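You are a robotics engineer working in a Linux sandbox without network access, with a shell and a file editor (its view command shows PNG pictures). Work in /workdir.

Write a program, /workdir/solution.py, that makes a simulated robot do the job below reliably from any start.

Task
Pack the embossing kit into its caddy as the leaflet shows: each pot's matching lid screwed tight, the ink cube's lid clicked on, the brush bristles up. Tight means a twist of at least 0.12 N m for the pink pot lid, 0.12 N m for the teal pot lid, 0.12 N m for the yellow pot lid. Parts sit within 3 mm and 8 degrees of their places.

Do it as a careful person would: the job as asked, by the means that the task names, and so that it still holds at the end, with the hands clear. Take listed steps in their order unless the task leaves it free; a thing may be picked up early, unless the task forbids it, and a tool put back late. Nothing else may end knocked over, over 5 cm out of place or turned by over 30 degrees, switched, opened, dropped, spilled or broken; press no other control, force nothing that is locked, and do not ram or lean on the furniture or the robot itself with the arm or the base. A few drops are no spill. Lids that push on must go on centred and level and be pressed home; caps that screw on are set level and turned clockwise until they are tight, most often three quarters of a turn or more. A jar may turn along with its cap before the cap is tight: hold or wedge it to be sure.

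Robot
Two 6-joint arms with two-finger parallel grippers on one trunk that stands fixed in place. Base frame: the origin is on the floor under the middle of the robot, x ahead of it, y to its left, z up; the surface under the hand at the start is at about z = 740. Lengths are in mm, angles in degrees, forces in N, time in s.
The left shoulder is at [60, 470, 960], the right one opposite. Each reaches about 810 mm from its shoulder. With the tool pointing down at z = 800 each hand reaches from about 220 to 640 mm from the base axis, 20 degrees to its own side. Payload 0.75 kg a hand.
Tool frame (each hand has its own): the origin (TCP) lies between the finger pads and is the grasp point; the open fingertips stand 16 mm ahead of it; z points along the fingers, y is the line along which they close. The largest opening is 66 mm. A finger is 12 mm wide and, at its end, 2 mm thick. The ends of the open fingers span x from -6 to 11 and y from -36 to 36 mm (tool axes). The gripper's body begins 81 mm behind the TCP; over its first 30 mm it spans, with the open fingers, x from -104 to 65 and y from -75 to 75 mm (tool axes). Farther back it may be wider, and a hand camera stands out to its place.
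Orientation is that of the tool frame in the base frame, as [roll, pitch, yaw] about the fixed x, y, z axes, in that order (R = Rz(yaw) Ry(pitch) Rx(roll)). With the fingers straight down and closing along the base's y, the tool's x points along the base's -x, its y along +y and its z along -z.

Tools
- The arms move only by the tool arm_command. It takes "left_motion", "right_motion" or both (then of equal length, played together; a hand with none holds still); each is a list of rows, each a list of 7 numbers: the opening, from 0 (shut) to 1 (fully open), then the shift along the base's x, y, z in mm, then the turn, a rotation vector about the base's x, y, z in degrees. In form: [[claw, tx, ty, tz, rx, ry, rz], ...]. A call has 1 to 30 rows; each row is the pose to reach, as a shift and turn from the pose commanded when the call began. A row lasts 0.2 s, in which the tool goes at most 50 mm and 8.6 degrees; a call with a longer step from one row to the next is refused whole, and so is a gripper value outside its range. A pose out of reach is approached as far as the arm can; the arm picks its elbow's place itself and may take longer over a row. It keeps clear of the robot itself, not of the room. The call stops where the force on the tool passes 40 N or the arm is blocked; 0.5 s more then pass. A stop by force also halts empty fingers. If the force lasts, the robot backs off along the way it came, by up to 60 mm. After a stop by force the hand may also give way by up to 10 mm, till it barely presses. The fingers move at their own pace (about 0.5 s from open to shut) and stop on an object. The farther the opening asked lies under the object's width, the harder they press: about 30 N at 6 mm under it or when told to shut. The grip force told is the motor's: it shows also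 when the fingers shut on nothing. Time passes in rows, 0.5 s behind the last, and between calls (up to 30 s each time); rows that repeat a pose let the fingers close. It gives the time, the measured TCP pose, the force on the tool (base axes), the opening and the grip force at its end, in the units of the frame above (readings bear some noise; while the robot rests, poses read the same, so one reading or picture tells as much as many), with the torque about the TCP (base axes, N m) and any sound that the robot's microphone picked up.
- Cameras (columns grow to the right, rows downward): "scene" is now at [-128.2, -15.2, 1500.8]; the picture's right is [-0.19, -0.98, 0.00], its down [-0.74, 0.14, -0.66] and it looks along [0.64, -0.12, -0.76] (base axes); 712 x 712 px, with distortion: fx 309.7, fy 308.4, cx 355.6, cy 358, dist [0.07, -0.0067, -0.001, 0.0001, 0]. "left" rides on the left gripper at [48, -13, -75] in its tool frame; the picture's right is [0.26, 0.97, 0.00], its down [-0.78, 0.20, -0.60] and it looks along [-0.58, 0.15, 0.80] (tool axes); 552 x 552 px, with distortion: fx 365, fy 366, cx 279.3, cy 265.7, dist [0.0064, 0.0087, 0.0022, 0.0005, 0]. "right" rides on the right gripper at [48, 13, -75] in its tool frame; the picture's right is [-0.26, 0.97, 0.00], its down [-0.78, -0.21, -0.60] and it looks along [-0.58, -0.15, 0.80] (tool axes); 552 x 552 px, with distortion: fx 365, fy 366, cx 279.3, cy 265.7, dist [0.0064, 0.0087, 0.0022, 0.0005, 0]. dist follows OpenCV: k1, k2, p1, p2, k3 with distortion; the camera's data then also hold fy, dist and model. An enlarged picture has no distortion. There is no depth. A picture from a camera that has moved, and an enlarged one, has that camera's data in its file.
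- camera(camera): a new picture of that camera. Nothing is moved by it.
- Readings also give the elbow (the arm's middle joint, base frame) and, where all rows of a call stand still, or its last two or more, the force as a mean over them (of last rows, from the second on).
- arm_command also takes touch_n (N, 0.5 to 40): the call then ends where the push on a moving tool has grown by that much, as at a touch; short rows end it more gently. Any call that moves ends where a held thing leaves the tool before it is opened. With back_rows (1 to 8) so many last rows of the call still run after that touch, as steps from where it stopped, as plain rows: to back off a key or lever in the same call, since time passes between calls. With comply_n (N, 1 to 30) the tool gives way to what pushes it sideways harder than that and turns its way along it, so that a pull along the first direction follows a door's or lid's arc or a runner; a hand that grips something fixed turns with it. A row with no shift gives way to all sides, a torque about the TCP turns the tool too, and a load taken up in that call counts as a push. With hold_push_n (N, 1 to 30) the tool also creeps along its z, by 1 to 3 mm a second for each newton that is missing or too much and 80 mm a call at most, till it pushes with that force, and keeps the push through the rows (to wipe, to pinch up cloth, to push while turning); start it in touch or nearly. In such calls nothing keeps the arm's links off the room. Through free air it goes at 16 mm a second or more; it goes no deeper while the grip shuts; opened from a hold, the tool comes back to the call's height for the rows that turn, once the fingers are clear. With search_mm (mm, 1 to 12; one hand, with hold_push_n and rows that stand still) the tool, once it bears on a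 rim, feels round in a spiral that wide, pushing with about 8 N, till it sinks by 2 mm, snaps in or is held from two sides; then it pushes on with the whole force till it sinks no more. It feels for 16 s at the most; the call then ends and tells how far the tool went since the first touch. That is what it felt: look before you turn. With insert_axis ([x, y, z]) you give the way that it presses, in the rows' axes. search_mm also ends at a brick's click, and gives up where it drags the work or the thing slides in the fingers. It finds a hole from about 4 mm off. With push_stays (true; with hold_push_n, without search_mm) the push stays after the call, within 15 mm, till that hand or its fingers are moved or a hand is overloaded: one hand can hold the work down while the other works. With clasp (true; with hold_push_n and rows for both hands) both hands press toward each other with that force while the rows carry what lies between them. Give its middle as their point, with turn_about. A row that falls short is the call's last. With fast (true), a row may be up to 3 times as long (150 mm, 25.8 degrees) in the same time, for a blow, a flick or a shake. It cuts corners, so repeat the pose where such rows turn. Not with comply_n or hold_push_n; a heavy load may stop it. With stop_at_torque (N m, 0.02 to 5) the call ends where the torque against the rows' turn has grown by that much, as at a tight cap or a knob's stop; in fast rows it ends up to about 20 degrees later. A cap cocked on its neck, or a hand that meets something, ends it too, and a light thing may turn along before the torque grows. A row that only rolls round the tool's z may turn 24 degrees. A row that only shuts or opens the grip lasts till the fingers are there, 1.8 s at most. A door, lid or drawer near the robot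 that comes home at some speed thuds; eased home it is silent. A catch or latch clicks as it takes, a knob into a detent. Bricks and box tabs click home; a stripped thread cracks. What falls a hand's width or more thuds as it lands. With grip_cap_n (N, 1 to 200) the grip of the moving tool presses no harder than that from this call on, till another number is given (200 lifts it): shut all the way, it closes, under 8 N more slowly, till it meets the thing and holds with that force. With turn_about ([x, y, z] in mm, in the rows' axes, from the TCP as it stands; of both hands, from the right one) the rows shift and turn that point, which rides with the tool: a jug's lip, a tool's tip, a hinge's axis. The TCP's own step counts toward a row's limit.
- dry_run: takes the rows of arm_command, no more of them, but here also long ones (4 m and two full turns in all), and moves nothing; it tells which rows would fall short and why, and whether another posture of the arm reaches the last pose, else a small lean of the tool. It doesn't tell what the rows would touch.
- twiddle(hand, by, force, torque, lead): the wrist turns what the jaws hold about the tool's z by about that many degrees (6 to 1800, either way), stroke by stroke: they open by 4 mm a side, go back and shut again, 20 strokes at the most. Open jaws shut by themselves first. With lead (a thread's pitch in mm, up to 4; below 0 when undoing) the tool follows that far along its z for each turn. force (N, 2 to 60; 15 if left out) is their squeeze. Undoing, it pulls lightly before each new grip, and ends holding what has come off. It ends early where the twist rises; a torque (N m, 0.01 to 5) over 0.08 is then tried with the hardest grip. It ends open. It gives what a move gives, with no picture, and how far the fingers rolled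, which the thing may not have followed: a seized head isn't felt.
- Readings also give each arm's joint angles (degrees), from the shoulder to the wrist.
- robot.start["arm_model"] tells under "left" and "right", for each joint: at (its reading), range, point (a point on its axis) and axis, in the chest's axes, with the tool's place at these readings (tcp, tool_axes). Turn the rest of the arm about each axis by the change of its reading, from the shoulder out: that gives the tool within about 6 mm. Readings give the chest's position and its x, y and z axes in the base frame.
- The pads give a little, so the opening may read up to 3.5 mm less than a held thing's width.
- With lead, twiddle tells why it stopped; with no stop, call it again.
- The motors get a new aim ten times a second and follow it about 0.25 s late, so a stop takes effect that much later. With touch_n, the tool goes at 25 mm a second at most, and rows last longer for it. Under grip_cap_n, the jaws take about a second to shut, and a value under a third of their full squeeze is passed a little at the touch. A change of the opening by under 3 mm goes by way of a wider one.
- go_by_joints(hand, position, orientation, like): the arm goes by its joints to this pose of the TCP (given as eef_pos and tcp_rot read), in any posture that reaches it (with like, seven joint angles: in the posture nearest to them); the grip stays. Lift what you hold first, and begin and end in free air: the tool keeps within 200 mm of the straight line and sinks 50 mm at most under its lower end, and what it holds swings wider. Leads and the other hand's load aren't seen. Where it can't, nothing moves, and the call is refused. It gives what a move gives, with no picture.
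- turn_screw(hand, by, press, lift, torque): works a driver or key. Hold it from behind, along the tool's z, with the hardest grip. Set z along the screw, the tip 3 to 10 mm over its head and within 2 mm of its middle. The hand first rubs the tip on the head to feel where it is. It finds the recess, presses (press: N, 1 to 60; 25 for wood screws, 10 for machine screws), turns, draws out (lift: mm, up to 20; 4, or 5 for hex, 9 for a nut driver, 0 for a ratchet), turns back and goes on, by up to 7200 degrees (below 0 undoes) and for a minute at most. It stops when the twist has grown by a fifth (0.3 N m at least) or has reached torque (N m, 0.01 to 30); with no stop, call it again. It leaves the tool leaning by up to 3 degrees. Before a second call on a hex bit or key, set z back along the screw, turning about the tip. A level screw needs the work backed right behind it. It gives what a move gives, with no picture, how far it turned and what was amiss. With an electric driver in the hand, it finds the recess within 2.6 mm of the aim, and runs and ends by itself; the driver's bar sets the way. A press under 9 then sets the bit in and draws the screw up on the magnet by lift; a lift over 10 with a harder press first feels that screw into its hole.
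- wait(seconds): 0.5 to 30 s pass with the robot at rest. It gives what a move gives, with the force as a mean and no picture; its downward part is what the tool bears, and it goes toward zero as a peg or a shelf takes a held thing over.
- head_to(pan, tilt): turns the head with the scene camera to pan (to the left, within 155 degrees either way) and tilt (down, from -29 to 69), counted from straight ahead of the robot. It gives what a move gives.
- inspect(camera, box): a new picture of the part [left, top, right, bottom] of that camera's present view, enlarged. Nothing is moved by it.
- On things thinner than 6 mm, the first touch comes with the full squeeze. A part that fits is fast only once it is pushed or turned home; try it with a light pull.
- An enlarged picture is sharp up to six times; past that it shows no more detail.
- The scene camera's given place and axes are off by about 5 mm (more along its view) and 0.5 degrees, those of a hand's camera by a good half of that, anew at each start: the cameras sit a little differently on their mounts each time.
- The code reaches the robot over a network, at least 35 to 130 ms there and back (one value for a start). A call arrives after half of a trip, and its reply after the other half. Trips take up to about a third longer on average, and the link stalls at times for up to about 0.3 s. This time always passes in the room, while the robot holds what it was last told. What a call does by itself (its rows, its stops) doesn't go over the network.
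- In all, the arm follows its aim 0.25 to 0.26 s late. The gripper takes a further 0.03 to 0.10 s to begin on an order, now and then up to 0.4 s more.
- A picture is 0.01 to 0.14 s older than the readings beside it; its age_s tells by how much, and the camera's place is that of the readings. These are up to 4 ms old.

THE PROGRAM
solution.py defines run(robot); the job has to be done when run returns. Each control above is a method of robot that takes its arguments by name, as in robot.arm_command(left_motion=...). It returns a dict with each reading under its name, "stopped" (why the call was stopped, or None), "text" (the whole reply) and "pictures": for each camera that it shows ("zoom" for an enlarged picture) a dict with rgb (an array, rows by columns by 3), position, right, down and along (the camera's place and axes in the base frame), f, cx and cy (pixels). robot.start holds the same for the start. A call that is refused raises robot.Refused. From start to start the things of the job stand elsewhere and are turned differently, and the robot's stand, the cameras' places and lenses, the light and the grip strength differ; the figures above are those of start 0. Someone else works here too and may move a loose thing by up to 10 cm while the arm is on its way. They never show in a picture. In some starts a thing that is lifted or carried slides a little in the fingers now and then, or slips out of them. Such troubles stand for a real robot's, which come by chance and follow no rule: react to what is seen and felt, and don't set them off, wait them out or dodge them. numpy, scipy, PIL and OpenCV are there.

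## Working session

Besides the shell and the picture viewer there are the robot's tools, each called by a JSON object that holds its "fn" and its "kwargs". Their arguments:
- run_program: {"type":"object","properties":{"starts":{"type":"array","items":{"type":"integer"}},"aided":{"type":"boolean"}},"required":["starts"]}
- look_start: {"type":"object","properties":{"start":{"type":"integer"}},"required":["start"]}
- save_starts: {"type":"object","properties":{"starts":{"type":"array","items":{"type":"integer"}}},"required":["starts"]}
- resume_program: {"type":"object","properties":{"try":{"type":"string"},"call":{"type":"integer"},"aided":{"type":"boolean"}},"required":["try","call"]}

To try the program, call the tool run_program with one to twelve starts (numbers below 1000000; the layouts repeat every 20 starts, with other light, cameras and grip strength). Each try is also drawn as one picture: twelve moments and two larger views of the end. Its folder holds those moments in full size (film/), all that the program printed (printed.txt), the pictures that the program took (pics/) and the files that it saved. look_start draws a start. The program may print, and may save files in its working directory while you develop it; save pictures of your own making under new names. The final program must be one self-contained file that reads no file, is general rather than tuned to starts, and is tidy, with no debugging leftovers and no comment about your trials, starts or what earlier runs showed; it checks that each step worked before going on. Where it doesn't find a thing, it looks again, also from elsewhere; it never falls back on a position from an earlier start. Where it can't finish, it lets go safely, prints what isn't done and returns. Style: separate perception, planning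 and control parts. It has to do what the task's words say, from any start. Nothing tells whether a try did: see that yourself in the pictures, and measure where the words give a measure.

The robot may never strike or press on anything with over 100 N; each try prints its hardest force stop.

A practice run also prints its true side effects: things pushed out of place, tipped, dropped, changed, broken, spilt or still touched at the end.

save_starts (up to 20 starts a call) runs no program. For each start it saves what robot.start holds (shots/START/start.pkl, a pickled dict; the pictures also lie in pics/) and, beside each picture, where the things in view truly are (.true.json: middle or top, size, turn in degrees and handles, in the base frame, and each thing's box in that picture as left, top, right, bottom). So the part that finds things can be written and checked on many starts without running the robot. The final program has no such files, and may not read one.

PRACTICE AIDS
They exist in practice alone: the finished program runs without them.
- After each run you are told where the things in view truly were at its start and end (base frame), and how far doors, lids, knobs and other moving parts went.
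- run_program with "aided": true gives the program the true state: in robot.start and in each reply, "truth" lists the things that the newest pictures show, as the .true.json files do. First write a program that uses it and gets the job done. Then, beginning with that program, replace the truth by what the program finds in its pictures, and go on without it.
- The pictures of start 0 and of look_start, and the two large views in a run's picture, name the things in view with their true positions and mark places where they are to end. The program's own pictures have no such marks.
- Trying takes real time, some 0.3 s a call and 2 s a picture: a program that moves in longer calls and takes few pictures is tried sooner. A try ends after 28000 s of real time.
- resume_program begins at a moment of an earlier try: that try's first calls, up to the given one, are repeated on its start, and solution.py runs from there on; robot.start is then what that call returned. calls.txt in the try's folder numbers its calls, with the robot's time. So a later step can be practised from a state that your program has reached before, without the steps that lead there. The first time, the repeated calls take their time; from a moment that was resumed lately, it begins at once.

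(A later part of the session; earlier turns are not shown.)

```bash
cd /workdir && cat src/c_shapes.py src/f_hand.py
```

```text
# ---------------------------------------------------------------- perception: what the things look like

TABLE = 740.0
OPENING = 66.0
OTHER, PINK, TEAL, YELLOW, BLACK, WHITE, GREY, BROWN, RED, WOOD, SLATE, UNSEEN = range(12)
POWDERS = {"pink": PINK, "teal": TEAL, "yellow": YELLOW}

# The mix of red, green and blue that rises at an edge of each colour; all zero stands for any change.
ANY_CHANGE, BRIGHTER = np.zeros(3), np.ones(3) / 3
RISING = {PINK: (0.6, -1, 0.4), TEAL: (-1, 0.5, 0.5), YELLOW: (-0.3, 1.3, -1), BLACK: -BRIGHTER,
          WHITE: (0, 0.3, 0.7), BROWN: -BRIGHTER, RED: (0.9, -1.2, 0), WOOD: (1, 0, -1), SLATE: (-1, 0, 1)}

# How a colour that is seen (column) bears out a colour that is expected (row).
BEARS_OUT = 2 * np.eye(12) - 1
BEARS_OUT[:, UNSEEN] = BEARS_OUT[OTHER] = 0
BEARS_OUT[[BLACK, SLATE], GREY] = 0
BEARS_OUT[np.ix_([PINK, TEAL, YELLOW], [WHITE, GREY, BLACK])] = 0.2, 0.2, 0
BEARS_OUT[WHITE, GREY] = 0.7
BEARS_OUT[GREY, WHITE] = 1
BEARS_OUT[GREY, [SLATE, WOOD]] = BEARS_OUT[BROWN, [BLACK, RED]] = 0
BEARS_OUT[RED, BROWN] = 0.7
BEARS_OUT[YELLOW, WOOD] = BEARS_OUT[PINK, BROWN] = 0


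def edge(points, tangents, inward, rising, weight=1.0):
    """Rows of edge samples: place, direction, the way in which a colour mix rises, that mix, and a weight."""
    rows = np.empty((len(points), 13))
    rows[:, :3], rows[:, 3:6], rows[:, 6:9], rows[:, 9:12], rows[:, 12] = points, tangents, inward, rising, weight
    return rows


def spread_over(low, high, spacing):
    count = max(1, round((high - low) / spacing))
    return low + (np.arange(count) + 0.5) / count * (high - low)


class Solid:
    """An upright cylinder (given one width) or box (given two) between two heights."""

    def __init__(self, width, low, high, colour=OTHER, at=(0, 0), top=None, weight=1.0, shaded=False):
        self.round = np.isscalar(width)
        self.half = np.r_[np.broadcast_to(width, 2), high - low] / 2
        self.centre = np.r_[at, (low + high) / 2]
        self.colour, self.top, self.weight = colour, top or colour, weight
        self.shaded = shaded        # whether a hand's shadow may take its colour away
        self.spacing = max(2.2, self.half[:2].max() / 18)
        self.corners = self.contour()
        following = np.roll(self.corners, -1, 0)
        self.rim, self.tangents = (self.corners + following) / 2, unit(following - self.corners)
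        self.outward = np.cross(self.tangents, Z)

    def contour(self):
        if self.round:
            angle = spread_over(0, 2 * np.pi, self.spacing / self.half[0])
            return np.c_[np.cos(angle), np.sin(angle), 0 * angle] * self.half[0]
        corners = np.array([[1, 1, 0], [-1, 1, 0], [-1, -1, 0], [1, -1, 0], [1, 1, 0]]) * self.half
        return np.vstack([np.linspace(a, b, int(np.linalg.norm(b - a) / self.spacing) + 1, endpoint=False)
                          for a, b in zip(corners, corners[1:])])

    def distance(self, points):
        local = np.abs(points - self.centre)
        if self.round:
            local = np.stack([np.hypot(local[..., 0], local[..., 1]), local[..., 2]], -1)
        beyond = local - self.half[-local.shape[-1]:]
        return np.sqrt(np.sum(np.maximum(beyond, 0) ** 2, -1)) + np.minimum(beyond.max(-1), 0)

    def blocks(self, points, eye, margin=0.0):
        """Which of the points it hides from the eye, when widened by a margin."""
        start, way = points - self.centre, eye - points + 1e-9
        half = self.half + [margin, margin, 0]
        near, far = np.sort([(-half - start) / way, (half - start) / way], 0)
        if self.round:
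            a, b, c = (np.sum(u[:, :2] * v[:, :2], 1) for u, v in ((way, way), (start, way), (start, start)))
            root = np.sqrt(np.maximum(b * b - a * (c - half[0] ** 2), 0))
            near[:, :2], far[:, :2] = ((-b - root) / a)[:, None], ((-b + root) / a)[:, None]
        return far.min(1) > np.maximum(near.max(1), 1e-5)

    def side_faces(self, eye):
        return np.sum((eye - self.centre - self.rim) * self.outward, 1) > 0

    def top_edge(self, rising, weight):
        return edge(self.centre + self.rim + Z * self.half, self.tangents, -self.outward, rising, weight)

    def edges(self, eye):
        """Samples along its outline and creases as the eye sees them."""
        faces, rows = self.side_faces(eye), []
        rising = {} if self.shaded and np.linalg.norm(eye) < 130 else RISING
        side = rising.get(self.colour, ANY_CHANGE)
        for normal, colour in ((Z, self.top), (-Z, self.colour)):
            points = self.centre + self.rim + normal * self.half
            if (eye - points[0]) @ normal > 0:
                rows.append(edge(points, self.tangents, -self.outward, rising.get(colour, ANY_CHANGE), self.weight))
                if self.half[2] < 1:
                    rows[-1][:, 12] *= min(1, 3 * unit(eye - self.centre) @ normal)
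                elif colour == self.colour:
                    rows[-1][faces, 9:] = np.r_[ANY_CHANGE, 0.3 * self.weight]
            elif self.half[2] > 1:
                rows.append(edge(points, self.tangents, -normal, side, self.weight)[faces])
        if self.half[2] > 1:
            heights = spread_over(-self.half[2], self.half[2], self.spacing)[:, None] * Z
            rows += [edge(self.centre + corner + heights, Z, -unit(corner), side, self.weight)
                     for corner in self.corners[faces != np.roll(faces, 1)]]
        return np.vstack(rows + [np.empty((0, 13))])

    def skin(self, spacing):
        """Rows of samples of its surface: place, normal and colour."""
        contour = self.corners[:, :2].astype(np.float32)
        spots = grid(*(spread_over(-half, half, spacing) for half in self.half[:2]))
        inside = [(x, y, 0) for x, y in spots if cv2.pointPolygonTest(contour, (x, y), True) > 0.6]
        rows = [np.r_[point + normal * self.half, normal, colour]
                for normal, colour in ((Z, self.top), (-Z, self.colour)) for point in inside]
        if self.half[2] > spacing / 4:
            rows += [np.r_[self.rim[i] + z * Z, self.outward[i], self.colour]
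                     for i in spread_over(0, len(self.rim), spacing / self.spacing).astype(int)
                     for z in spread_over(-self.half[2], self.half[2], spacing)]
        return np.reshape(rows, (-1, 7)) + np.r_[self.centre, np.zeros(4)]

    def cage(self):
        """Points on its two rims and round its middle."""
        return np.vstack([self.centre + self.corners + share * Z * self.half for share in (-1, 0, 1)])


class Flower(Solid):
    """The eight petals printed on the ink cube's lid."""

    def contour(self):
        angle = np.arange(64) * np.pi / 32
        radius = self.half[0] * np.tile([1, 0.96, 0.87, 0.75, 0.62, 0.75, 0.87, 0.96], 8)
        return np.c_[np.cos(angle), np.sin(angle), 0 * angle] * radius[:, None]


class Thing:
    """A thing on the table: the solids that are seen, those that are touched, and its believed pose."""

    def __init__(self, name, solids, hull=None):
        self.name, self.solids, self.hull = name, solids, hull or solids[:1]
        self.height = max(solid.centre[2] + solid.half[2] for solid in self.hull)
        for solid in {*self.solids, *self.hull}:
            solid.centre[2] -= self.height / 2
        self.colour, self.round, self.breadth = solids[0].top, self.hull[0].round, 2 * self.hull[0].half[0]
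        self.cage = np.vstack([solid.cage() for solid in self.hull])
        self.radius = np.linalg.norm(self.cage, axis=1).max()
        self.skins = [solid.skin(1.5 * solids[0].spacing) for solid in solids]
        self.frame = None

    def distance(self, points):
        local = apply(inverse(self.frame), points)
        return np.min([solid.distance(local) for solid in self.hull], 0)

    def blocks(self, points, eye):
        local, eye = apply(inverse(self.frame), points + Z), apply(inverse(self.frame), eye)
        return np.any([solid.blocks(local, eye, 1.5) for solid in self.solids], 0)

    def unhidden(self, groups, eye):
        """Of each solid's samples, those that the thing's other solids leave in view."""
        for solid, rows in zip(self.solids, groups):
            for other in self.solids:
                if other is not solid:
                    rows = rows[~other.blocks(rows[:, :3], eye)]
            yield rows

    def edges(self, eye):
        rows = np.vstack([*self.unhidden([solid.edges(eye) for solid in self.solids], eye)])
        return rows[rows[:, 12] > 0]

    def skin(self, eye):
        facing = [rows[np.sum((eye - rows[:, :3]) * rows[:, 3:6], 1) > 0] for rows in self.skins]
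        return np.vstack([*self.unhidden(facing, eye)])

    def resting(self, spot, attitude):
        return pose(spot - Z * (self.cage @ attitude[2]).min(), attitude)

    def attitudes(self):
        """The ways in which it may be found turned."""
        return [turn(Z * yaw) for yaw in range(0, 180, 10)]

    def fallen_attitudes(self):
        return []


class Leaflet(Thing):
    LEAN = 63

    def __init__(self):
        super().__init__("leaflet", [Solid((297, 420), 0, 1.5, WHITE)])

    def attitudes(self):
        return [turn(Z * yaw) @ turn(-Y * self.LEAN) for yaw in range(-40, 41, 10)]


class Caddy(Thing):
    FLOOR = -4.0
    WELLS = {PINK: (-70, 31), TEAL: (0, 31), YELLOW: (70, 31)}
    POCKET, BRUSH_HOLE = (-36, -33), (70, -33)

    def __init__(self):
        super().__init__("caddy", [Solid((216, 130), 0, 22, WOOD, weight=0.7),
                                   Solid((56.4, 30.4), 22, 22.5, WHITE, (24, -35.05), weight=0.7)])
        holes = [(41.5, at) for at in self.WELLS.values()]
        holes += [(np.full(2, 41.6), self.POCKET), (14.6, self.BRUSH_HOLE)]
        self.throats = [Solid(width, self.FLOOR, 9.7, at=at) for width, at in holes]
        self.mouths = [Solid(width + 0.8, 10.9, 11, at=at) for width, at in holes]
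        self.spots = [Solid(31.6, self.FLOOR, self.FLOOR + 0.6, colour, at) for colour, at in self.WELLS.items()]

    def edges(self, eye):
        rows = [super().edges(eye)]
        rows += [hole.top_edge(-BRIGHTER, 0.4)[~hole.side_faces(eye)] for hole in self.throats]
        rows += [hole.top_edge(-BRIGHTER, 0.4)[hole.side_faces(eye)] for hole in self.mouths]
        for spot, mouth in zip(self.spots, self.mouths):
            ring = spot.top_edge(RISING[spot.colour], 1)
            rows.append(ring[mouth.blocks(ring[:, :3], eye, -2)])
        return np.vstack(rows)

    def attitudes(self):
        return [turn(Z * yaw) for yaw in range(0, 360, 15)]


class Part(Thing):
    """A part of the kit. It belongs with its foot at a place of the caddy, perhaps on top of another part."""

    def __init__(self, name, solids, hull, place, entry, grip, bite=4.4, pitch=0, under=None):
        super().__init__(name, solids, hull)
        self.place, self.under = np.array(place) + Z * self.height / 2, under
        self.foot = -Z * self.height / 2
        self.entry = entry                      # how far above its place it meets the rim
        self.grip = self.foot + Z * grip        # where it is held
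        self.bite = bite                        # how far the fingertips reach past that
        self.pitch = pitch                      # the slant at which it is best held
        self.width = 2 * min(self.hull, key=lambda solid: solid.distance(self.grip)).half[1]
        self.likes = [pose(rotation=turn(Z * yaw)) for yaw in range(0, 360, 15 if self.round else 90)]
        self.fastened = False                   # of a lid: whether it is screwed tight or clicked on
        self.turned = 0                         # of a screw lid: how far it has been turned on its pot,
        self.heights = {}                       # and how high it was seen at such angles

    def attitudes(self):
        return [turn(Z * yaw) for yaw in range(0, 1 if self.round else 90, 10)]

    def fallen_attitudes(self):
        tips = [180 * Y, *(np.r_[17 * bearing, 0] for bearing in COMPASS[::2])]
        return ([turn(tip) @ attitude for tip in tips for attitude in self.attitudes()[::2]]
                + [turn(Z * yaw) @ turn(Y * 90) for yaw in range(0, 360, 15)])

    def nearest_like(self, frame, other):
        """Of the poses in which it looks as it does in this one, that which is nearest to another."""
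        return max((frame @ like for like in self.likes), key=lambda same: np.sum(same[:3, :3] * other[:3, :3]))


def make_pot(name, colour):
    solids = [Solid(37.3, 3.4, 36, colour, weight=0.5), Solid(32, 33, 44.3, colour, weight=0.4, shaded=True),
              Solid(35.5, 47.6, 47.9, GREY, weight=0.6), Solid(26.1, 47.9, 48, colour, weight=1.5)]
    pot = Part(f"{name} pot", solids, [Solid(40, 0, 38), Solid(36, 38, 48)],
               (*Caddy.WELLS[colour], Caddy.FLOOR), entry=15, grip=25, bite=7.4)
    beside_label = np.abs(pot.skins[0][:, 2]) > 8
    pot.skins[0] = pot.skins[0][beside_label]
    return pot


def make_lid(name, pot):
    return Part(f"{name} lid", [Solid(42.6, 0.7, 11.5, pot.colour)], [Solid(43, 0, 12)],
                (*Caddy.WELLS[pot.colour], Caddy.FLOOR + 39), entry=9, grip=5.5, under=pot)


def make_cube():
    solids = [Solid((39, 39), 0, 23, BLACK), Solid((36.6, 36.6), 23, 26.3, BLACK, weight=0.2),
              Solid((32.5, 32.5), 26.3, 28.4, WHITE, weight=1.5, shaded=True)]
    return Part("ink cube", solids, solids, (*Caddy.POCKET, Caddy.FLOOR), entry=15, grip=17)


def make_cube_lid(cube):
    solids = [Solid((40.6, 40.6), 0, 12, GREY, top=WHITE), Flower(27.7, 12, 12.1, BLACK)]
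    return Part("ink cube lid", solids, None, (*Caddy.POCKET, Caddy.FLOOR + 22), entry=7, grip=5.5, under=cube)


def make_brush():
    solids = [Solid(13.3, 0, 59, BROWN), Solid(13.9, 59, 76, GREY, weight=0.5),
              Solid(16, 76, 94, WOOD, weight=0), Solid(10, 94, 99, WOOD, weight=0)]
    return Part("brush", solids, solids, (*Caddy.BRUSH_HOLE, Caddy.FLOOR), entry=15, grip=68, pitch=30)


FINGERTIP = 15.4


def finger_corners(gap, side, length=35.4):
    """The corners of a finger's wedge in the tool frame: four at the tip, four farther back."""
    tip = np.array([[-1.6, 0, FINGERTIP], [8.4, 0, FINGERTIP], [8.4, 1.2, FINGERTIP], [-1.6, 1.2, FINGERTIP]])
    root = np.array([[-13.8, 3.2, -20], [12, 3.2, -20], [15.7, 15.9, -20], [-13.8, 15.9, -20]])
    return (np.vstack([tip, tip + (root - tip) * length / 35.4]) + Y * gap / 2) * [1, side, 1]


def finger_edges(gap, eye):
    """Samples along the outlines of both fingers."""
    faces = [(0, 1, 2, 3), (0, 1, 5, 4), (1, 2, 6, 5), (2, 3, 7, 6), (3, 0, 4, 7)]
    rows = []
    for side in (1, -1):
        corners, seen = finger_corners(gap, side), {}
        for face in faces:
            a, b, c, d = corners[list(face)]
            normal, middle = np.cross(c - a, d - b), (a + b + c + d) / 4
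            seen[face] = (normal @ (middle - corners.mean(0))) * (normal @ (eye - middle)) > 0
        for one, other in itertools.combinations(faces, 2):
            if set(one) & set(other) and seen[one] != seen[other]:
                a, b = corners[list(set(one) & set(other))]
                shares = spread_over(0.05, 0.95, 1.5 / np.linalg.norm(b - a))[:, None]
                rows.append(edge(a + shares * (b - a), unit(b - a), unit(corners.mean(0) - (a + b) / 2), -BRIGHTER))
    return np.vstack(rows)


class HandCamera:
    """Measures the things near a hand, and by the caddy and the fingers where that hand truly is."""

    def __init__(self, robot, world, model):
        self.robot, self.world, self.model = robot, world, model
        self.gains, self.sightings = [], []
        self.view = self.joints = self.gap = None

    @property
    def tool(self):
        return self.model.tool(self.joints)

    def look(self, gap):
        side = self.model.side
        picture = self.robot.camera(camera=side)["pictures"][side]
        self.joints, self.gap = self.model.chain.solve(pose_of_camera(picture) @ inverse(self.model.mount)), gap
        self.view = View(picture, self.model.camera(self.joints), np.median(self.gains or [np.ones(3)], 0))

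    def clear_view(self, *clouds):
        """The last view without the fingers and without other clouds of points in the tool frame."""
        fingers = [finger_corners(self.gap, side, 70) for side in (1, -1)]
        return self.view.without([apply(self.tool, points) for points in (*fingers, *clouds)], 3)

    def measure(self, thing, load=None):
        """Bring the pose of a thing in the last view up to date."""
        world, view = self.world, self.clear_view(*([load.cage] if load else []))
        seated = thing in world.parts and world.sits(thing)
        if seated or thing is world.caddy:
            start, others = levelled(thing.frame), world.besides(thing, world.board)
            freedom = spread_of([5, 5, 0.2 if seated and not thing.under else 1], [0.2, 0.2, 2])
            fit = max((fit_thing(view, thing, start, others, 8, freedom, width=width) for width in (4, 10)),
                      key=lambda fit: fit.support)
        else:
            fit = best_fit(world, view, thing, [thing.frame], 10)
        if fit.support < 0.45 or fit.likeness < 0:
            raise Setback(f"the {thing.name} is not where it was")
        if seated:
            world.move(world.caddy, nudged(world.caddy.frame, step_between(world.place_of(thing), fit.frame)[:2]))
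        world.move(thing, fit.frame)

    def grasp_on(self, load):
        """The tool's pose in the frame of the part that it holds, as the last view shows it."""
        view, expected = self.clear_view().placed(inverse(self.tool) @ self.view.frame), inverse(load.grasp)
        pivoted = [about(PADS, Y * angle) @ expected for angle in range(-32, 33, 4)]
        fits = [fit_thing(view, load.part, expected, [], 1, BETWEEN_FINGERS, width=2),
                fit_thing(view, load.part, expected, [], 8, BETWEEN_FINGERS, pivoted, width=4),
                *(fit_thing(view, load.part, start, [], 8, BETWEEN_FINGERS) for start in pivoted[2::3])]
        fit = max(fits, key=lambda fit: fit.support - np.sqrt(np.linalg.norm(step_between(expected, fit.frame))) / 20)
        if fit.support < 0.4:
            raise Setback(f"the {load.part.name} is not to be made out in the hand")
        return inverse(fuse(fit.frame, fit.spread, squared_up(fit.frame, load.part), BETWEEN_FINGERS))

    def calibrate(self):
        """Improve the arm's model by the fingers and the caddy in the last view; tells whether both were seen."""
        view, caddy = self.view, self.world.caddy
        edges = finger_edges(self.gap, apply(inverse(self.tool), view.eye))
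        fingers = fit_edges(view, lambda _: edges, best_shifted(view, [self.tool], edges, 36), self.tool,
                            spread_of(5, 0.05), 6)
        if fingers.support < 0.5:
            return False
        self.learn(fingers.frame, fingers.spread + spread_of(0.2, 20), self.model.tool)
        rolls = [nudged(caddy.frame, np.r_[0, 0, 0, roll * view.frame[:3, 2]]) for roll in (-10, -5, 5, 10)]
        seen = fit_thing(self.clear_view(), caddy, caddy.frame, self.world.besides(caddy, self.world.board), 50,
                         spread_of(40, 10), rolls)
        if seen.support < 0.7:
            return False
        self.learn(seen.frame, seen.spread, lambda _: caddy.frame)
        self.gains.append(balance_on_board(self.clear_view(), self.world))
        return True

    def learn(self, seen, spread, truth):
        """Fit the model's errors to all sightings, with one more of a frame whose true pose is known."""
        model = self.model
        weights = np.linalg.inv(np.linalg.cholesky(spread))
        self.sightings.append((self.joints, inverse(self.view.frame) @ seen, weights, truth))

        def misfit(errors):
            model.errors = errors * model.ERROR_SIZES
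            return np.r_[errors, self.misses().ravel()]

        misfit(least_squares(misfit, model.errors / model.ERROR_SIZES, loss="soft_l1", f_scale=3, max_nfev=40).x)
        self.view = self.view.placed(model.camera(self.joints))

    def misses(self):
        """How far each sighting is from what the model makes of it, in standard deviations."""
        return np.array([weights @ step_between(self.model.camera(q) @ seen, truth(q))
                         for q, seen, weights, truth in self.sightings])


PADS = np.array([3.4, 0, 10])
BETWEEN_FINGERS = spread_of([6, 0.5, 6], [1, 12, 1])


def squared_up(frame, part):
    """The pose in the tool frame that a part takes when the fingers close on it."""
    across = max([*frame[:3, :2].T, *-frame[:3, :2].T], key=lambda axis: axis[1])
    if part.round:
        across = unit(Y - frame[1, 2] * frame[:3, 2])
    return nudged(frame, np.r_[-frame[1, 3] * Y, np.degrees(np.cross(across, Y))])
```

```bash
cd /workdir && cat src/d_views.py src/e_eyes.py
```

```text
# ---------------------------------------------------------------- perception: fitting things to pictures

BOARD_RGB = np.array([136, 150, 152])
FOUND = 0.5         # the least quality of a fit that is believed


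class View:
    """A picture with its lens, its colours balanced, and the believed pose of its camera."""

    def __init__(self, picture, frame, gain=np.ones(3)):
        self.rgb = cv2.GaussianBlur((picture["rgb"] * gain).astype(np.float32), (0, 0), 0.8)
        self.focal = np.array([picture["f"], picture.get("fy", picture["f"])])
        self.centre = np.array([picture["cx"], picture["cy"]])
        self.dist = picture.get("dist")
        self.frame, self.gain = frame, gain
        self.tones, self.colours = np.log(self.rgb + 30), self.name_colours()

    @property
    def eye(self):
        return self.frame[:3, 3]

    def name_colours(self):
        red, green, blue = cv2.split(self.rgb)
        overexposed = red > 248 * self.gain[0]
        red = np.where(overexposed, np.maximum(red, 1.13 * green), red)
        hue, vivid, bright = cv2.split(cv2.cvtColor(cv2.merge([red, green, blue]), cv2.COLOR_RGB2HSV))
        rules = [(bright < 0.5, UNSEEN),
                 ((hue > 280) & (hue < 356) & (vivid > 0.22) & (bright > 50), PINK),
                 ((hue > 160) & (hue < 205) & (vivid > 0.3) & (bright > 28), TEAL),
                 ((hue > 35) & (hue < 70) & (vivid > np.interp(hue, [35, 42, 50], [0.68, 0.46, 0.3]))
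                  & (bright > 50), YELLOW),
                 ((hue < 24) & (vivid > 0.33) & (bright > 115), RED),
                 (((hue > 350) | (hue < 25)) & (vivid > 0.33) & (bright > 30), BROWN),
                 ((bright < 50) | (bright < 90) & (vivid < 0.25), BLACK),
                 ((hue < 55) & (vivid > 0.22), WOOD),
                 ((hue > 120) & (hue < 240) & (vivid > 0.04) & (bright < 185), SLATE),
                 ((vivid < 0.22) & (bright > 170), WHITE),
                 (vivid < 0.22, GREY)]
        return np.select(*zip(*rules), OTHER).astype(np.uint8)

    def pixels(self, points):
        local = apply(inverse(self.frame), points)
        xy = np.clip(local[..., :2] / np.maximum(local[..., 2:], 1.0), -9, 9)
        if self.dist is not None:
            x, y = xy[..., 0], xy[..., 1]
            k1, k2, p1, p2, k3 = self.dist
            r2 = np.minimum(x * x + y * y, 3.0)
            radial = 1 + r2 * (k1 + r2 * (k2 + r2 * k3))
            xy = np.stack([x * radial + 2 * p1 * x * y + p2 * (r2 + 2 * x * x),
                           y * radial + 2 * p2 * x * y + p1 * (r2 + 2 * y * y)], -1)
        return xy * self.focal + self.centre

    def scale(self, point):
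        """Pixels per millimetre at a point."""
        return self.focal[0] / max(apply(inverse(self.frame), point)[2], 30)

    def moved(self, frame, shift, plane):
        """The frame moved in a plane (two columns) so that its picture shifts by so many pixels."""
        slopes = self.pixels(frame[:3, 3] + plane.T) - self.pixels(frame[:3, 3])
        return nudged(frame, plane @ np.linalg.lstsq(slopes.T, shift, rcond=None)[0])

    def tones_at(self, pixels):
        return cv2.remap(self.tones, pixels.astype(np.float32), None, cv2.INTER_LINEAR)

    def rgb_at(self, points):
        """The colours of those of the points that are in view."""
        pixels = self.pixels(points)[None].astype(np.float32)
        return cv2.remap(self.rgb, pixels, None, cv2.INTER_NEAREST)[self.colours_at(pixels) != UNSEEN]

    def colours_at(self, pixels):
        return cv2.remap(self.colours, pixels.astype(np.float32), None, cv2.INTER_NEAREST, borderValue=UNSEEN)

    def placed(self, frame):
        view = copy.copy(self)
        view.frame = frame
        return view

    def without_black(self):
        view = copy.copy(self)
        view.colours = np.where(self.colours == BLACK, UNSEEN, self.colours).astype(np.uint8)
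        return view

    def without(self, clouds, margin=1):
        """The same view with whatever lies within these clouds of points left out."""
        view = copy.copy(self)
        view.colours = self.colours.copy()
        for points in clouds:
            outline = cv2.convexHull(self.pixels(points).astype(np.int32))
            cv2.fillConvexPoly(view.colours, outline, UNSEEN)
            cv2.polylines(view.colours, [outline], True, UNSEEN, int(2 * margin))
        return view


def spread_of(shift, turn_angle):
    """Covariance of a pose from standard deviations along and about the three axes."""
    return np.diag(np.r_[np.broadcast_to(shift, 3), np.broadcast_to(turn_angle, 3)].astype(float) ** 2)


def spread_along(step):
    step = np.r_[step, np.zeros(6 - len(step))]
    return np.outer(step, step)


def fuse(frame, spread, other, other_spread):
    """Two estimates of a pose made into one."""
    trust = spread @ np.linalg.inv(spread + other_spread)
    return nudged(frame, trust @ step_between(frame, other))


def edge_pixels(view, frame, edges):
    """Where the samples fall in the picture, and their inward normals there."""
    at = view.pixels(apply(frame, edges[:, :3]))
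    along = view.pixels(apply(frame, edges[:, :3] + 0.2 * edges[:, 3:6])) - at
    inward = view.pixels(apply(frame, edges[:, :3] + 0.2 * edges[:, 6:9])) - at
    normal = unit(np.c_[-along[:, 1], along[:, 0]])
    return at, normal * np.sign(np.sum(normal * inward, 1))[:, None]


def edge_contrast(view, edges, at, normal, reach):
    """Relative rise of each sample's colour mix across the given pixels (samples x places x 2)."""
    inner, outer = at + reach * normal[:, None], at - reach * normal[:, None]
    change = view.tones_at(inner) - view.tones_at(outer)
    rise = np.maximum(change @ edges[:, 9:12, None].astype(np.float32), 0)[..., 0]
    any_change = ~edges[:, 9:12].any(1)
    rise[any_change] = np.sqrt(change[any_change] ** 2 @ BRIGHTER)
    seen = (view.colours_at(inner) != UNSEEN) & (view.colours_at(outer) != UNSEEN)
    return seen * rise, seen


def shifts_within(radius, stride):
    ticks = np.arange(-int(radius / stride), int(radius / stride) + 1) * stride
    return np.stack(np.meshgrid(ticks, ticks), -1).reshape(-1, 2)


def edge_match(view, frame, edges, shifts, stride):
    """Per shift, how well the picture's edges bear out the samples (-0.25 to 0.75)."""
    at, normal = edge_pixels(view, frame, edges)
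    rise, seen = edge_contrast(view, edges, at[:, None] + shifts, normal, stride * 0.9)
    return edges[:, 12] @ (rise ** 2 / (rise ** 2 + 0.2 ** 2) - 0.25 * seen) / edges[:, 12].sum()


def best_shifted(view, frames, edges, radius):
    """Of some poses, each shifted across the picture, the one whose edges match best."""
    stride = max(2.0, radius / 12)
    shifts = shifts_within(radius, stride)
    scores = np.array([edge_match(view, frame, edges, shifts, stride) for frame in frames])
    which, shift = np.unravel_index(np.argmax(scores), scores.shape)
    return view.moved(frames[which], shifts[shift], view.frame[:3, :2])


def edge_equations(view, frame, edges, width):
    """Per sample: how a step of the pose moves it, how far the picture's edge lies from it, and how sure that is."""
    at, normal = edge_pixels(view, frame, edges)
    offsets = np.linspace(-2.5, 2.5, 21) * width
    rise, seen = edge_contrast(view, edges, at[:, None] + offsets[:, None] * normal[:, None], normal,
                               max(1.0, width / 3))
    pull = rise ** 4 * np.exp(-0.5 * (offsets / width) ** 2)
    miss = pull @ offsets / (pull.sum(1) + 1e-12)
    peak = pull.max(1) ** 0.5
    visible = seen[:, 6:15].all(1)
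    sure = peak / (peak + 0.04 ** 2) * visible / (1 + (miss / (0.7 * width)) ** 4)
    points = apply(frame, edges[:, :3])
    slopes = np.sum((view.pixels(points[:, None] + 0.1 * np.eye(3)) - at[:, None]) * normal[:, None], 2) / 0.1
    return np.c_[slopes, np.radians(np.cross(points - frame[:3, 3], slopes))], miss, sure, visible


class Fit:
    """A pose fitted to a picture: its covariance and the share of the expected edges that were found."""

    def __init__(self, frame, spread=None, support=0.0):
        self.frame, self.spread, self.support = frame, spread, support
        self.likeness = self.shown = 0.0        # how well the colours agree, and the share that is in view
        self.doubt = self.credit = 0.0          # how far it would float, and how usual its attitude is

    @property
    def quality(self):
        return (self.support + self.likeness) / 2 * min(1.0, 0.5 + self.shown) - self.doubt

    @property
    def merit(self):
        return self.quality + self.credit * (self.quality > FOUND)


def fit_edges(view, outline, frame, expected, freedom, width):
    """Move an outline onto the picture's edges, searching ever more narrowly."""
    restraint = np.linalg.inv(freedom)
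    for width in [*np.geomspace(max(width, 2), 2, 2 + int(np.log2(max(width, 2)))), 2]:
        edges = outline(frame)
        if len(edges) < 12:
            return Fit(frame)
        for _ in range(4):
            slopes, miss, sure, visible = edge_equations(view, frame, edges, width)
            weight = sure * edges[:, 12] / width ** 2
            information = slopes.T @ (slopes * weight[:, None]) + restraint
            push = slopes.T @ (weight * miss) + restraint @ step_between(frame, expected)
            frame = nudged(frame, np.linalg.solve(information, push))
    spread = np.linalg.inv(information) + spread_of(0.2, 0.15)
    return Fit(frame, spread, (sure > 0.5) @ edges[:, 12] / (visible @ edges[:, 12] + 2))


def colour_match(view, thing, frame, skin, shifts):
    """Per shift, how well the picture's colours bear out the thing (-1 to 1), and the share that is in view."""
    points = apply(frame, skin[:, :3])
    weight = np.sum(unit(view.eye - points) * (skin[:, 3:6] @ frame[:3, :3].T), 1) * (skin[:, 6] != OTHER)
    weight /= weight.sum() + 1e-9
    seen = view.colours_at(view.pixels(points)[:, None] + shifts)
    outline = view.pixels(apply(frame, thing.cage))
    around = outline[np.argmax(outline @ COMPASS.T, 0)] + COMPASS * view.scale(frame[:3, 3]) * (1 + thing.radius / 10)
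    around = np.vstack([around, (around + np.roll(around, 1, 0)) / 2])
    spill = np.mean(view.colours_at(around[:, None] + shifts) == thing.colour, 0)
    return weight @ BEARS_OUT[skin[:, 6:].astype(int), seen] - 0.7 * spill, weight @ (seen != UNSEEN)


def in_view(view, frame, rows, others):
    """The rows whose points are not hidden behind other things."""
    way = unit(view.eye - frame[:3, 3])
    reach = np.linalg.norm(rows[:, :3], axis=1).max(initial=0)
    for other in others:
        if np.linalg.norm(np.cross(other.frame[:3, 3] - frame[:3, 3], way)) < reach + other.radius:
            rows = rows[~other.blocks(apply(frame, rows[:, :3]), view.eye)]
    return rows


def fit_thing(view, thing, frame, others, leeway, freedom=spread_of(12, 12), variants=(), width=12):
    """Fit a thing that lies within some millimetres of a pose, or of variants of it, and judge the fit."""
    def outline(at):
        return in_view(view, frame, thing.edges(apply(inverse(at), view.eye)), others)

    radius, edges = leeway * view.scale(frame[:3, 3]), outline(frame)
    if len(edges) < 12:
        return Fit(frame)
    start = best_shifted(view, [frame, *variants], edges, radius)
    fit = fit_edges(view, outline, start, pose(frame[:3, 3], start[:3, :3]), freedom, min(radius / 2, width))
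    whole = thing.skin(apply(inverse(fit.frame), view.eye))
    skin = in_view(view, frame, whole, others)
    if fit.spread is None or len(skin) < 5:
        return Fit(frame)
    match, shown = colour_match(view, thing, fit.frame, skin, np.zeros((1, 2)))
    fit.likeness, fit.shown = match[0] / max(shown[0], 0.1), shown[0] * len(skin) / len(whole)
    fit.spread += spread_along((fit.frame[:3, 3] - view.eye) * 0.4 / thing.breadth) + spread_of(0, 15 / thing.radius)
    return fit


def likely_poses(view, thing, attitudes, spots, cell, count=6):
    """The poses in the cells round some spots at which the picture suits the thing best."""
    found = []
    for spot in spots:
        middle = spot + Z * thing.height / 4
        stride = 0.075 * cell * view.scale(middle)
        shifts = shifts_within(8.5 * stride, stride)
        if np.mean(view.colours_at(view.pixels(middle) + shifts[None]) == thing.colour) < 0.02:
            continue
        for attitude in attitudes:
            frame = thing.resting(spot, attitude)
            eye = apply(inverse(frame), view.eye)
            skin = thing.skin(eye)
            match = colour_match(view, thing, frame, skin[::1 + len(skin) // 200], shifts)[0]
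            if match.max() < -0.5:
                break
            if match.max() > 0:
                near = shifts[match > 0]
                match = match[match > 0] + 2 * edge_match(view, frame, thing.edges(eye), near, stride)
                found.append((match.max(), frame, near[np.argmax(match)]))
    found.sort(key=lambda entry: -entry[0])
    poses = []
    for _, frame, shift in found[:60]:
        frame = view.moved(frame, shift, np.eye(3)[:, :2])
        if all(np.linalg.norm(step_between(frame, other)) > 25 for other in poses):
            poses.append(frame)
    return poses[:count]


# ---------------------------------------------------------------- perception: the table and what is on it

class World:
    """What is believed to be where."""

    def __init__(self):
        self.platform = Thing("robot's platform", [Solid((430, 1250), 0, 95)])
        self.platform.frame = pose([-35, 0, TABLE + 47.5])
        self.board = Thing("board", [Solid((300, 720), 8.9, 9, SLATE)], [Solid((300, 720), 0, 9)])
        self.leaflet, self.caddy = Leaflet(), Caddy()
        basket = [Solid((180, 140), 50, 75, TEAL, weight=0), Solid((292, 224), 0, 50, WHITE)]
        self.basket = Thing("basket", basket, [Solid((300, 230), 0, 50), Solid(140, 50, 115)])
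        self.stand = Thing("brush stand", [Solid((48, 48), 0, 22, RED), Solid(8, 22, 50, weight=0)])
        self.pots = [make_pot(name, colour) for name, colour in POWDERS.items()]
        self.lids = [make_lid(name, pot) for name, pot in zip(POWDERS, self.pots)]
        self.cube, self.brush = make_cube(), make_brush()
        self.cube_lid = make_cube_lid(self.cube)
        self.parts = [*self.pots, *self.lids, self.cube, self.cube_lid, self.brush]
        self.things = [self.platform, self.board, self.leaflet, self.basket, self.caddy, self.stand, *self.parts]

    def besides(self, *things):
        return [thing for thing in self.things if thing not in things and thing.frame is not None]

    def distance(self, points, *ignored, table=True):
        """From each point to the table or the nearest thing on it, up to a hand's width."""
        flat = np.reshape(points, (-1, 3))
        nearest = np.minimum(flat[:, 2] - TABLE * table, 110)
        for thing in self.besides(*ignored):
            near = np.sum((flat - thing.frame[:3, 3]) ** 2, 1) < (thing.radius + nearest) ** 2
            if near.any():
                nearest[near] = np.minimum(nearest[near], thing.distance(flat[near]))
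        return nearest.reshape(np.shape(points)[:-1])

    def ground(self, points, thing):
        """The height at which a thing would rest under each point."""
        height = np.full(np.shape(points)[:-1], TABLE)
        bases = [self.board, self.caddy] if thing in self.parts else [self.board] * (thing in (self.caddy, self.stand))
        for base in bases:
            over = np.all(np.abs(apply(inverse(base.frame), points))[..., :2] < base.hull[0].half[:2], -1)
            height[over] = base.frame[2, 3] + base.height / 2
        return height

    def move(self, thing, frame):
        """Give a thing a new pose; the caddy takes along what sits in it."""
        if thing is self.caddy:
            for part in [*filter(self.sits, self.parts)]:
                part.frame = frame @ inverse(thing.frame) @ part.frame
        thing.frame = frame

    def place_of(self, part):
        return self.caddy.frame @ pose(part.place)

    def sockets(self, thing):
        """The poses in which something holds the thing upright."""
        sockets = []
        if thing in self.parts and self.caddy.frame is not None and (not thing.under or self.sits(thing.under)):
            sockets.append(self.place_of(thing))
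        if thing is self.brush and self.stand.frame is not None:
            sockets.append(self.stand.frame @ pose(Z * (thing.height / 2 - 6.5)))
        return sockets

    def sits(self, part):
        """Whether a part is at its place, or a lid ready to be fastened there."""
        if part.frame is None or self.caddy.frame is None:
            return False
        off = inverse(part.nearest_like(self.place_of(part), part.frame)) @ part.frame
        angle = lean(off) if part.round else np.linalg.norm(turn_of(off))
        return np.hypot(*off[:2, 3]) < 3 and angle < 6 and abs(off[2, 3]) < (7 if part.under else 3)

    def covered(self, thing):
        """Whether a thing sits at its place and its lid, which would hide it, is not seen elsewhere."""
        return any(lid.frame is None or np.linalg.norm((lid.frame - self.place_of(lid))[:3, 3]) < 20
                   for lid in self.parts if lid.under is thing and self.sits(thing))

    def settle(self, thing, fit):
        """Correct a fit by the knowledge that the thing stands in a socket or rests on the ground."""
        for socket in self.sockets(thing):
            play = spread_of([1, 1, 3 if thing.under else 1], [2, 2, 50 if thing.round else 2])
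            socket = thing.nearest_like(socket, fit.frame)
            miss = step_between(fit.frame, socket)
            if miss @ np.linalg.solve(fit.spread + play, miss) < 20:
                fit.frame, fit.credit = fuse(fit.frame, fit.spread, socket, play), 0.22
                return fit
        sizes, axes = np.linalg.eigh(fit.spread[:3, :3])
        level = levelled(fit.frame, thing.round)
        flat = np.linalg.norm(step_between(fit.frame, level)) < np.clip(180 / thing.radius, 1.5, 6)
        frame = level if flat else fit.frame
        steps = np.arange(-90, 90, 0.25)
        points = apply(frame, thing.cage[::3]) + steps[:, None, None] * axes[:, 2]
        gaps = np.min(points[..., 2] - self.ground(points, thing), 1)
        costs = np.where(gaps > 4, 16, gaps ** 2) + steps ** 2 / sizes[2]
        best = np.argmin(costs)
        if gaps[best] < 4:
            rest = nudged(frame, steps[best] * axes[:, 2] - gaps[best] * Z)
            fit.frame = fuse(fit.frame, fit.spread, rest, LYING_FLAT if flat else spread_of([50, 50, 2], 50))
        fit.doubt = costs[best] / 150
        fit.credit = 0.12 * self.bears(thing, fit.frame) + 0.06 * fit.frame[2, 2] + 0.04 * flat
        return fit

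    def bears(self, thing, frame):
        """Whether a thing in this pose is propped up on all sides."""
        points = apply(frame, thing.cage)
        props = points[self.distance(points, thing) < 2.5] - frame[:3, 3]
        return len(props) > 0 and (props[:, :2] @ COMPASS.T).max(0).min() > 3


LYING_FLAT = spread_of([50, 50, 0.5], [0.2, 0.2, 50])
UPRIGHT = spread_of([50, 50, 0.1], [0.05, 0.05, 20])
STRAY = 170         # how far from the board parts are sought


def levelled(frame, rolls=False):
    """The frame turned to lie flat on its lowest face, or on its side if it rolls."""
    upmost = max([*frame[:3, :3].T, *-frame[:3, :3].T], key=lambda axis: axis[2])
    if rolls and abs(frame[2, 2]) < 0.7:
        upmost = unit(Z - frame[2, 2] * frame[:3, 2])
    return nudged(frame, np.r_[0, 0, 0, np.degrees(np.cross(upmost, Z))])


def search(world, view, thing, attitudes, beyond=200):
    """Rough poses of a thing that may be anywhere in a view."""
    cell = min(1.5 * thing.radius, 130)
    spots = grid(np.arange(beyond, 850, cell), np.arange(-750, 550, cell), [TABLE])
    if thing in world.parts:
        spots = spots[world.board.distance(spots) < STRAY]
    spots[:, 2] = world.ground(spots, thing)
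    known = [apply(other.frame, other.cage) for other in world.besides(thing, world.board, world.caddy)]
    return likely_poses(view.without(known), thing, attitudes, spots, cell)


def best_fit(world, view, thing, guesses, leeway, rival=None):
    """The most credible fit near any of some poses, each tried both freely tilted and lying flat."""
    others, fits = world.besides(thing, world.board), [rival or Fit(None)]
    for guess in guesses:
        free = fit_thing(view, thing, guess, others, leeway)
        flat = fit_thing(view, thing, levelled(guess, thing.round), others, leeway, spread_of(12, [1, 1, 12]),
                         [levelled(free.frame, thing.round)], width=3)
        fits += [world.settle(thing, fit) for fit in (flat, free) if fit.support]
    return max(fits, key=lambda fit: fit.merit)


def find(world, view, thing):
    """The pose of a thing, where it is expected or else anywhere in the view; None if it isn't seen."""
    fit = best_fit(world, view, thing, [thing.frame] * (thing.frame is not None) + world.sockets(thing), 6)
    fit.credit += 0.05
    for attitudes in (thing.attitudes(), thing.fallen_attitudes()):
        if fit.merit < 0.92:
            fit = best_fit(world, view, thing, search(world, view, thing, attitudes), 3 + thing.radius / 6, fit)
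    return fit.frame if fit.quality > FOUND else None


def square_around(view, points, margin=4):
    """The square part of a picture that holds these points."""
    pixels, size = view.pixels(points), len(view.rgb)
    low, high = np.clip([pixels.min(0) - margin, pixels.max(0) + margin], 0, size)
    side = int(np.clip((high - low).max(), size / 6, size))
    left, top = np.clip((low + high - side) / 2, 0, size - side).astype(int).tolist()
    return [left, top, left + side, top + side]


def stitched(tiles):
    """One picture from enlarged parts of the same camera's view."""
    focal = np.mean([tile["f"] for tile in tiles])
    corners = np.array([(np.array([[0], [len(tile["rgb"])]]) - [tile["cx"], tile["cy"]]) * focal / tile["f"]
                        for tile in tiles])
    centre = -corners[:, 0].min(0)
    width, height = (corners[:, 1].max(0) + centre).astype(int).tolist()
    rgb = np.zeros((height, width, 3), np.uint8)
    for tile, corner in zip(tiles, corners[:, 0]):
        cv2.warpAffine(np.ascontiguousarray(tile["rgb"]), np.c_[np.eye(2) * focal / tile["f"], corner + centre],
                       (width, height), rgb, borderMode=cv2.BORDER_TRANSPARENT)
    return dict(rgb=rgb, f=focal, cx=centre[0], cy=centre[1])


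def balance_on_board(view, world):
    """The gains with which a picture shows the board, which covers most of the work area, in its usual colour."""
    board = world.board
    if board.frame is None:
        seen = view.rgb_at(grid(range(300, 600, 10), range(-450, 350, 10), [TABLE]))
    else:
        bare = in_view(view, board.frame, board.skin(Z * 1000), world.besides(board))
        seen = view.rgb_at(apply(board.frame, bare[:, :3]))
    return view.gain * BOARD_RGB / np.median(seen, 0) if len(seen) > 15 else view.gain


class HeadCamera:
    """Finds and follows all things from above, while the arms are out of the way."""

    def __init__(self, robot, world):
        self.robot, self.world = robot, world
        picture = robot.start["pictures"]["scene"]
        self.wide = View(picture, pose_of_camera(picture))
        self.gain = np.ones(3)

    def picture(self, *areas):
        return stitched([self.robot.inspect(camera="scene", box=square_around(self.wide, area))["pictures"]["zoom"]
                         for area in areas])

    def view(self, picture):
        platform = self.world.platform
        return View(picture, self.wide.frame, self.gain).without([apply(platform.frame, platform.cage)])

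    def find_large(self, view, thing, beyond=0):
        """Find one of the large things, which the black arms may partly hide, beyond some distance ahead."""
        world, view = self.world, view.without_black()
        fits = [fit_thing(view, thing, guess, world.besides(thing, world.board), 30, UPRIGHT)
                for guess in search(world, view, thing, thing.attitudes(), beyond)]
        best = max(fits, key=lambda fit: fit.support * fit.shown + 0.2 * fit.likeness, default=Fit(None))
        if best.support > 0.5:
            thing.frame = best.frame

    def look_round(self):
        """Find the large things, in a picture of the whole table."""
        world, picture = self.world, self.picture(grid((300, 850), (-750, 550), (TABLE, 800)))
        for _ in range(2):
            self.gain = balance_on_board(self.view(picture), world)
            self.find_large(self.view(picture), world.board)
        if world.board.frame is None:
            raise Setback("the board is not to be seen")
        self.level(self.look_closely())
        view = self.view(picture)
        for thing in (world.leaflet, world.basket):
            self.find_large(view, thing, beyond=world.board.frame[0, 3] + 150)

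    def look_closely(self):
        """A sharp view of the board and the table round it."""
        x, y = self.world.board.frame[:2, 3]
        return self.view(self.picture(*(grid((x - 170, x + 260), (y + at - 175, y + at + 175), [TABLE + 20])
                                        for at in (-350, 350, 0))))

    def level(self, view):
        """Correct the camera's pose so that it sees the board lie flat on the table."""
        board = self.world.board
        seen = fit_thing(view, board, board.frame, self.world.besides(board), 10).frame
        camera = nudged(view.frame, step_between(seen, levelled(seen)))
        board.frame = camera @ inverse(view.frame) @ seen
        rise = Z * (TABLE + board.height / 2 - board.frame[2, 3])
        board.frame = nudged(board.frame, rise)
        self.wide.frame = nudged(camera, rise)

    def find_caddy(self, view):
        frame = find(self.world, view.without_black(), self.world.caddy)
        if frame is None:
            raise Setback("the caddy is not to be seen")
        self.world.move(self.world.caddy, frame)

    def survey(self):
        """Bring the poses of the caddy and the parts up to date."""
        world, view = self.world, self.look_closely()
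        self.find_caddy(view)
        things = [world.stand, *world.parts[::-1]]
        for _ in range(2):
            for thing in things:
                if not world.covered(thing):
                    thing.frame = find(world, view, thing)
            things = [thing for thing in things if thing.frame is None]
```

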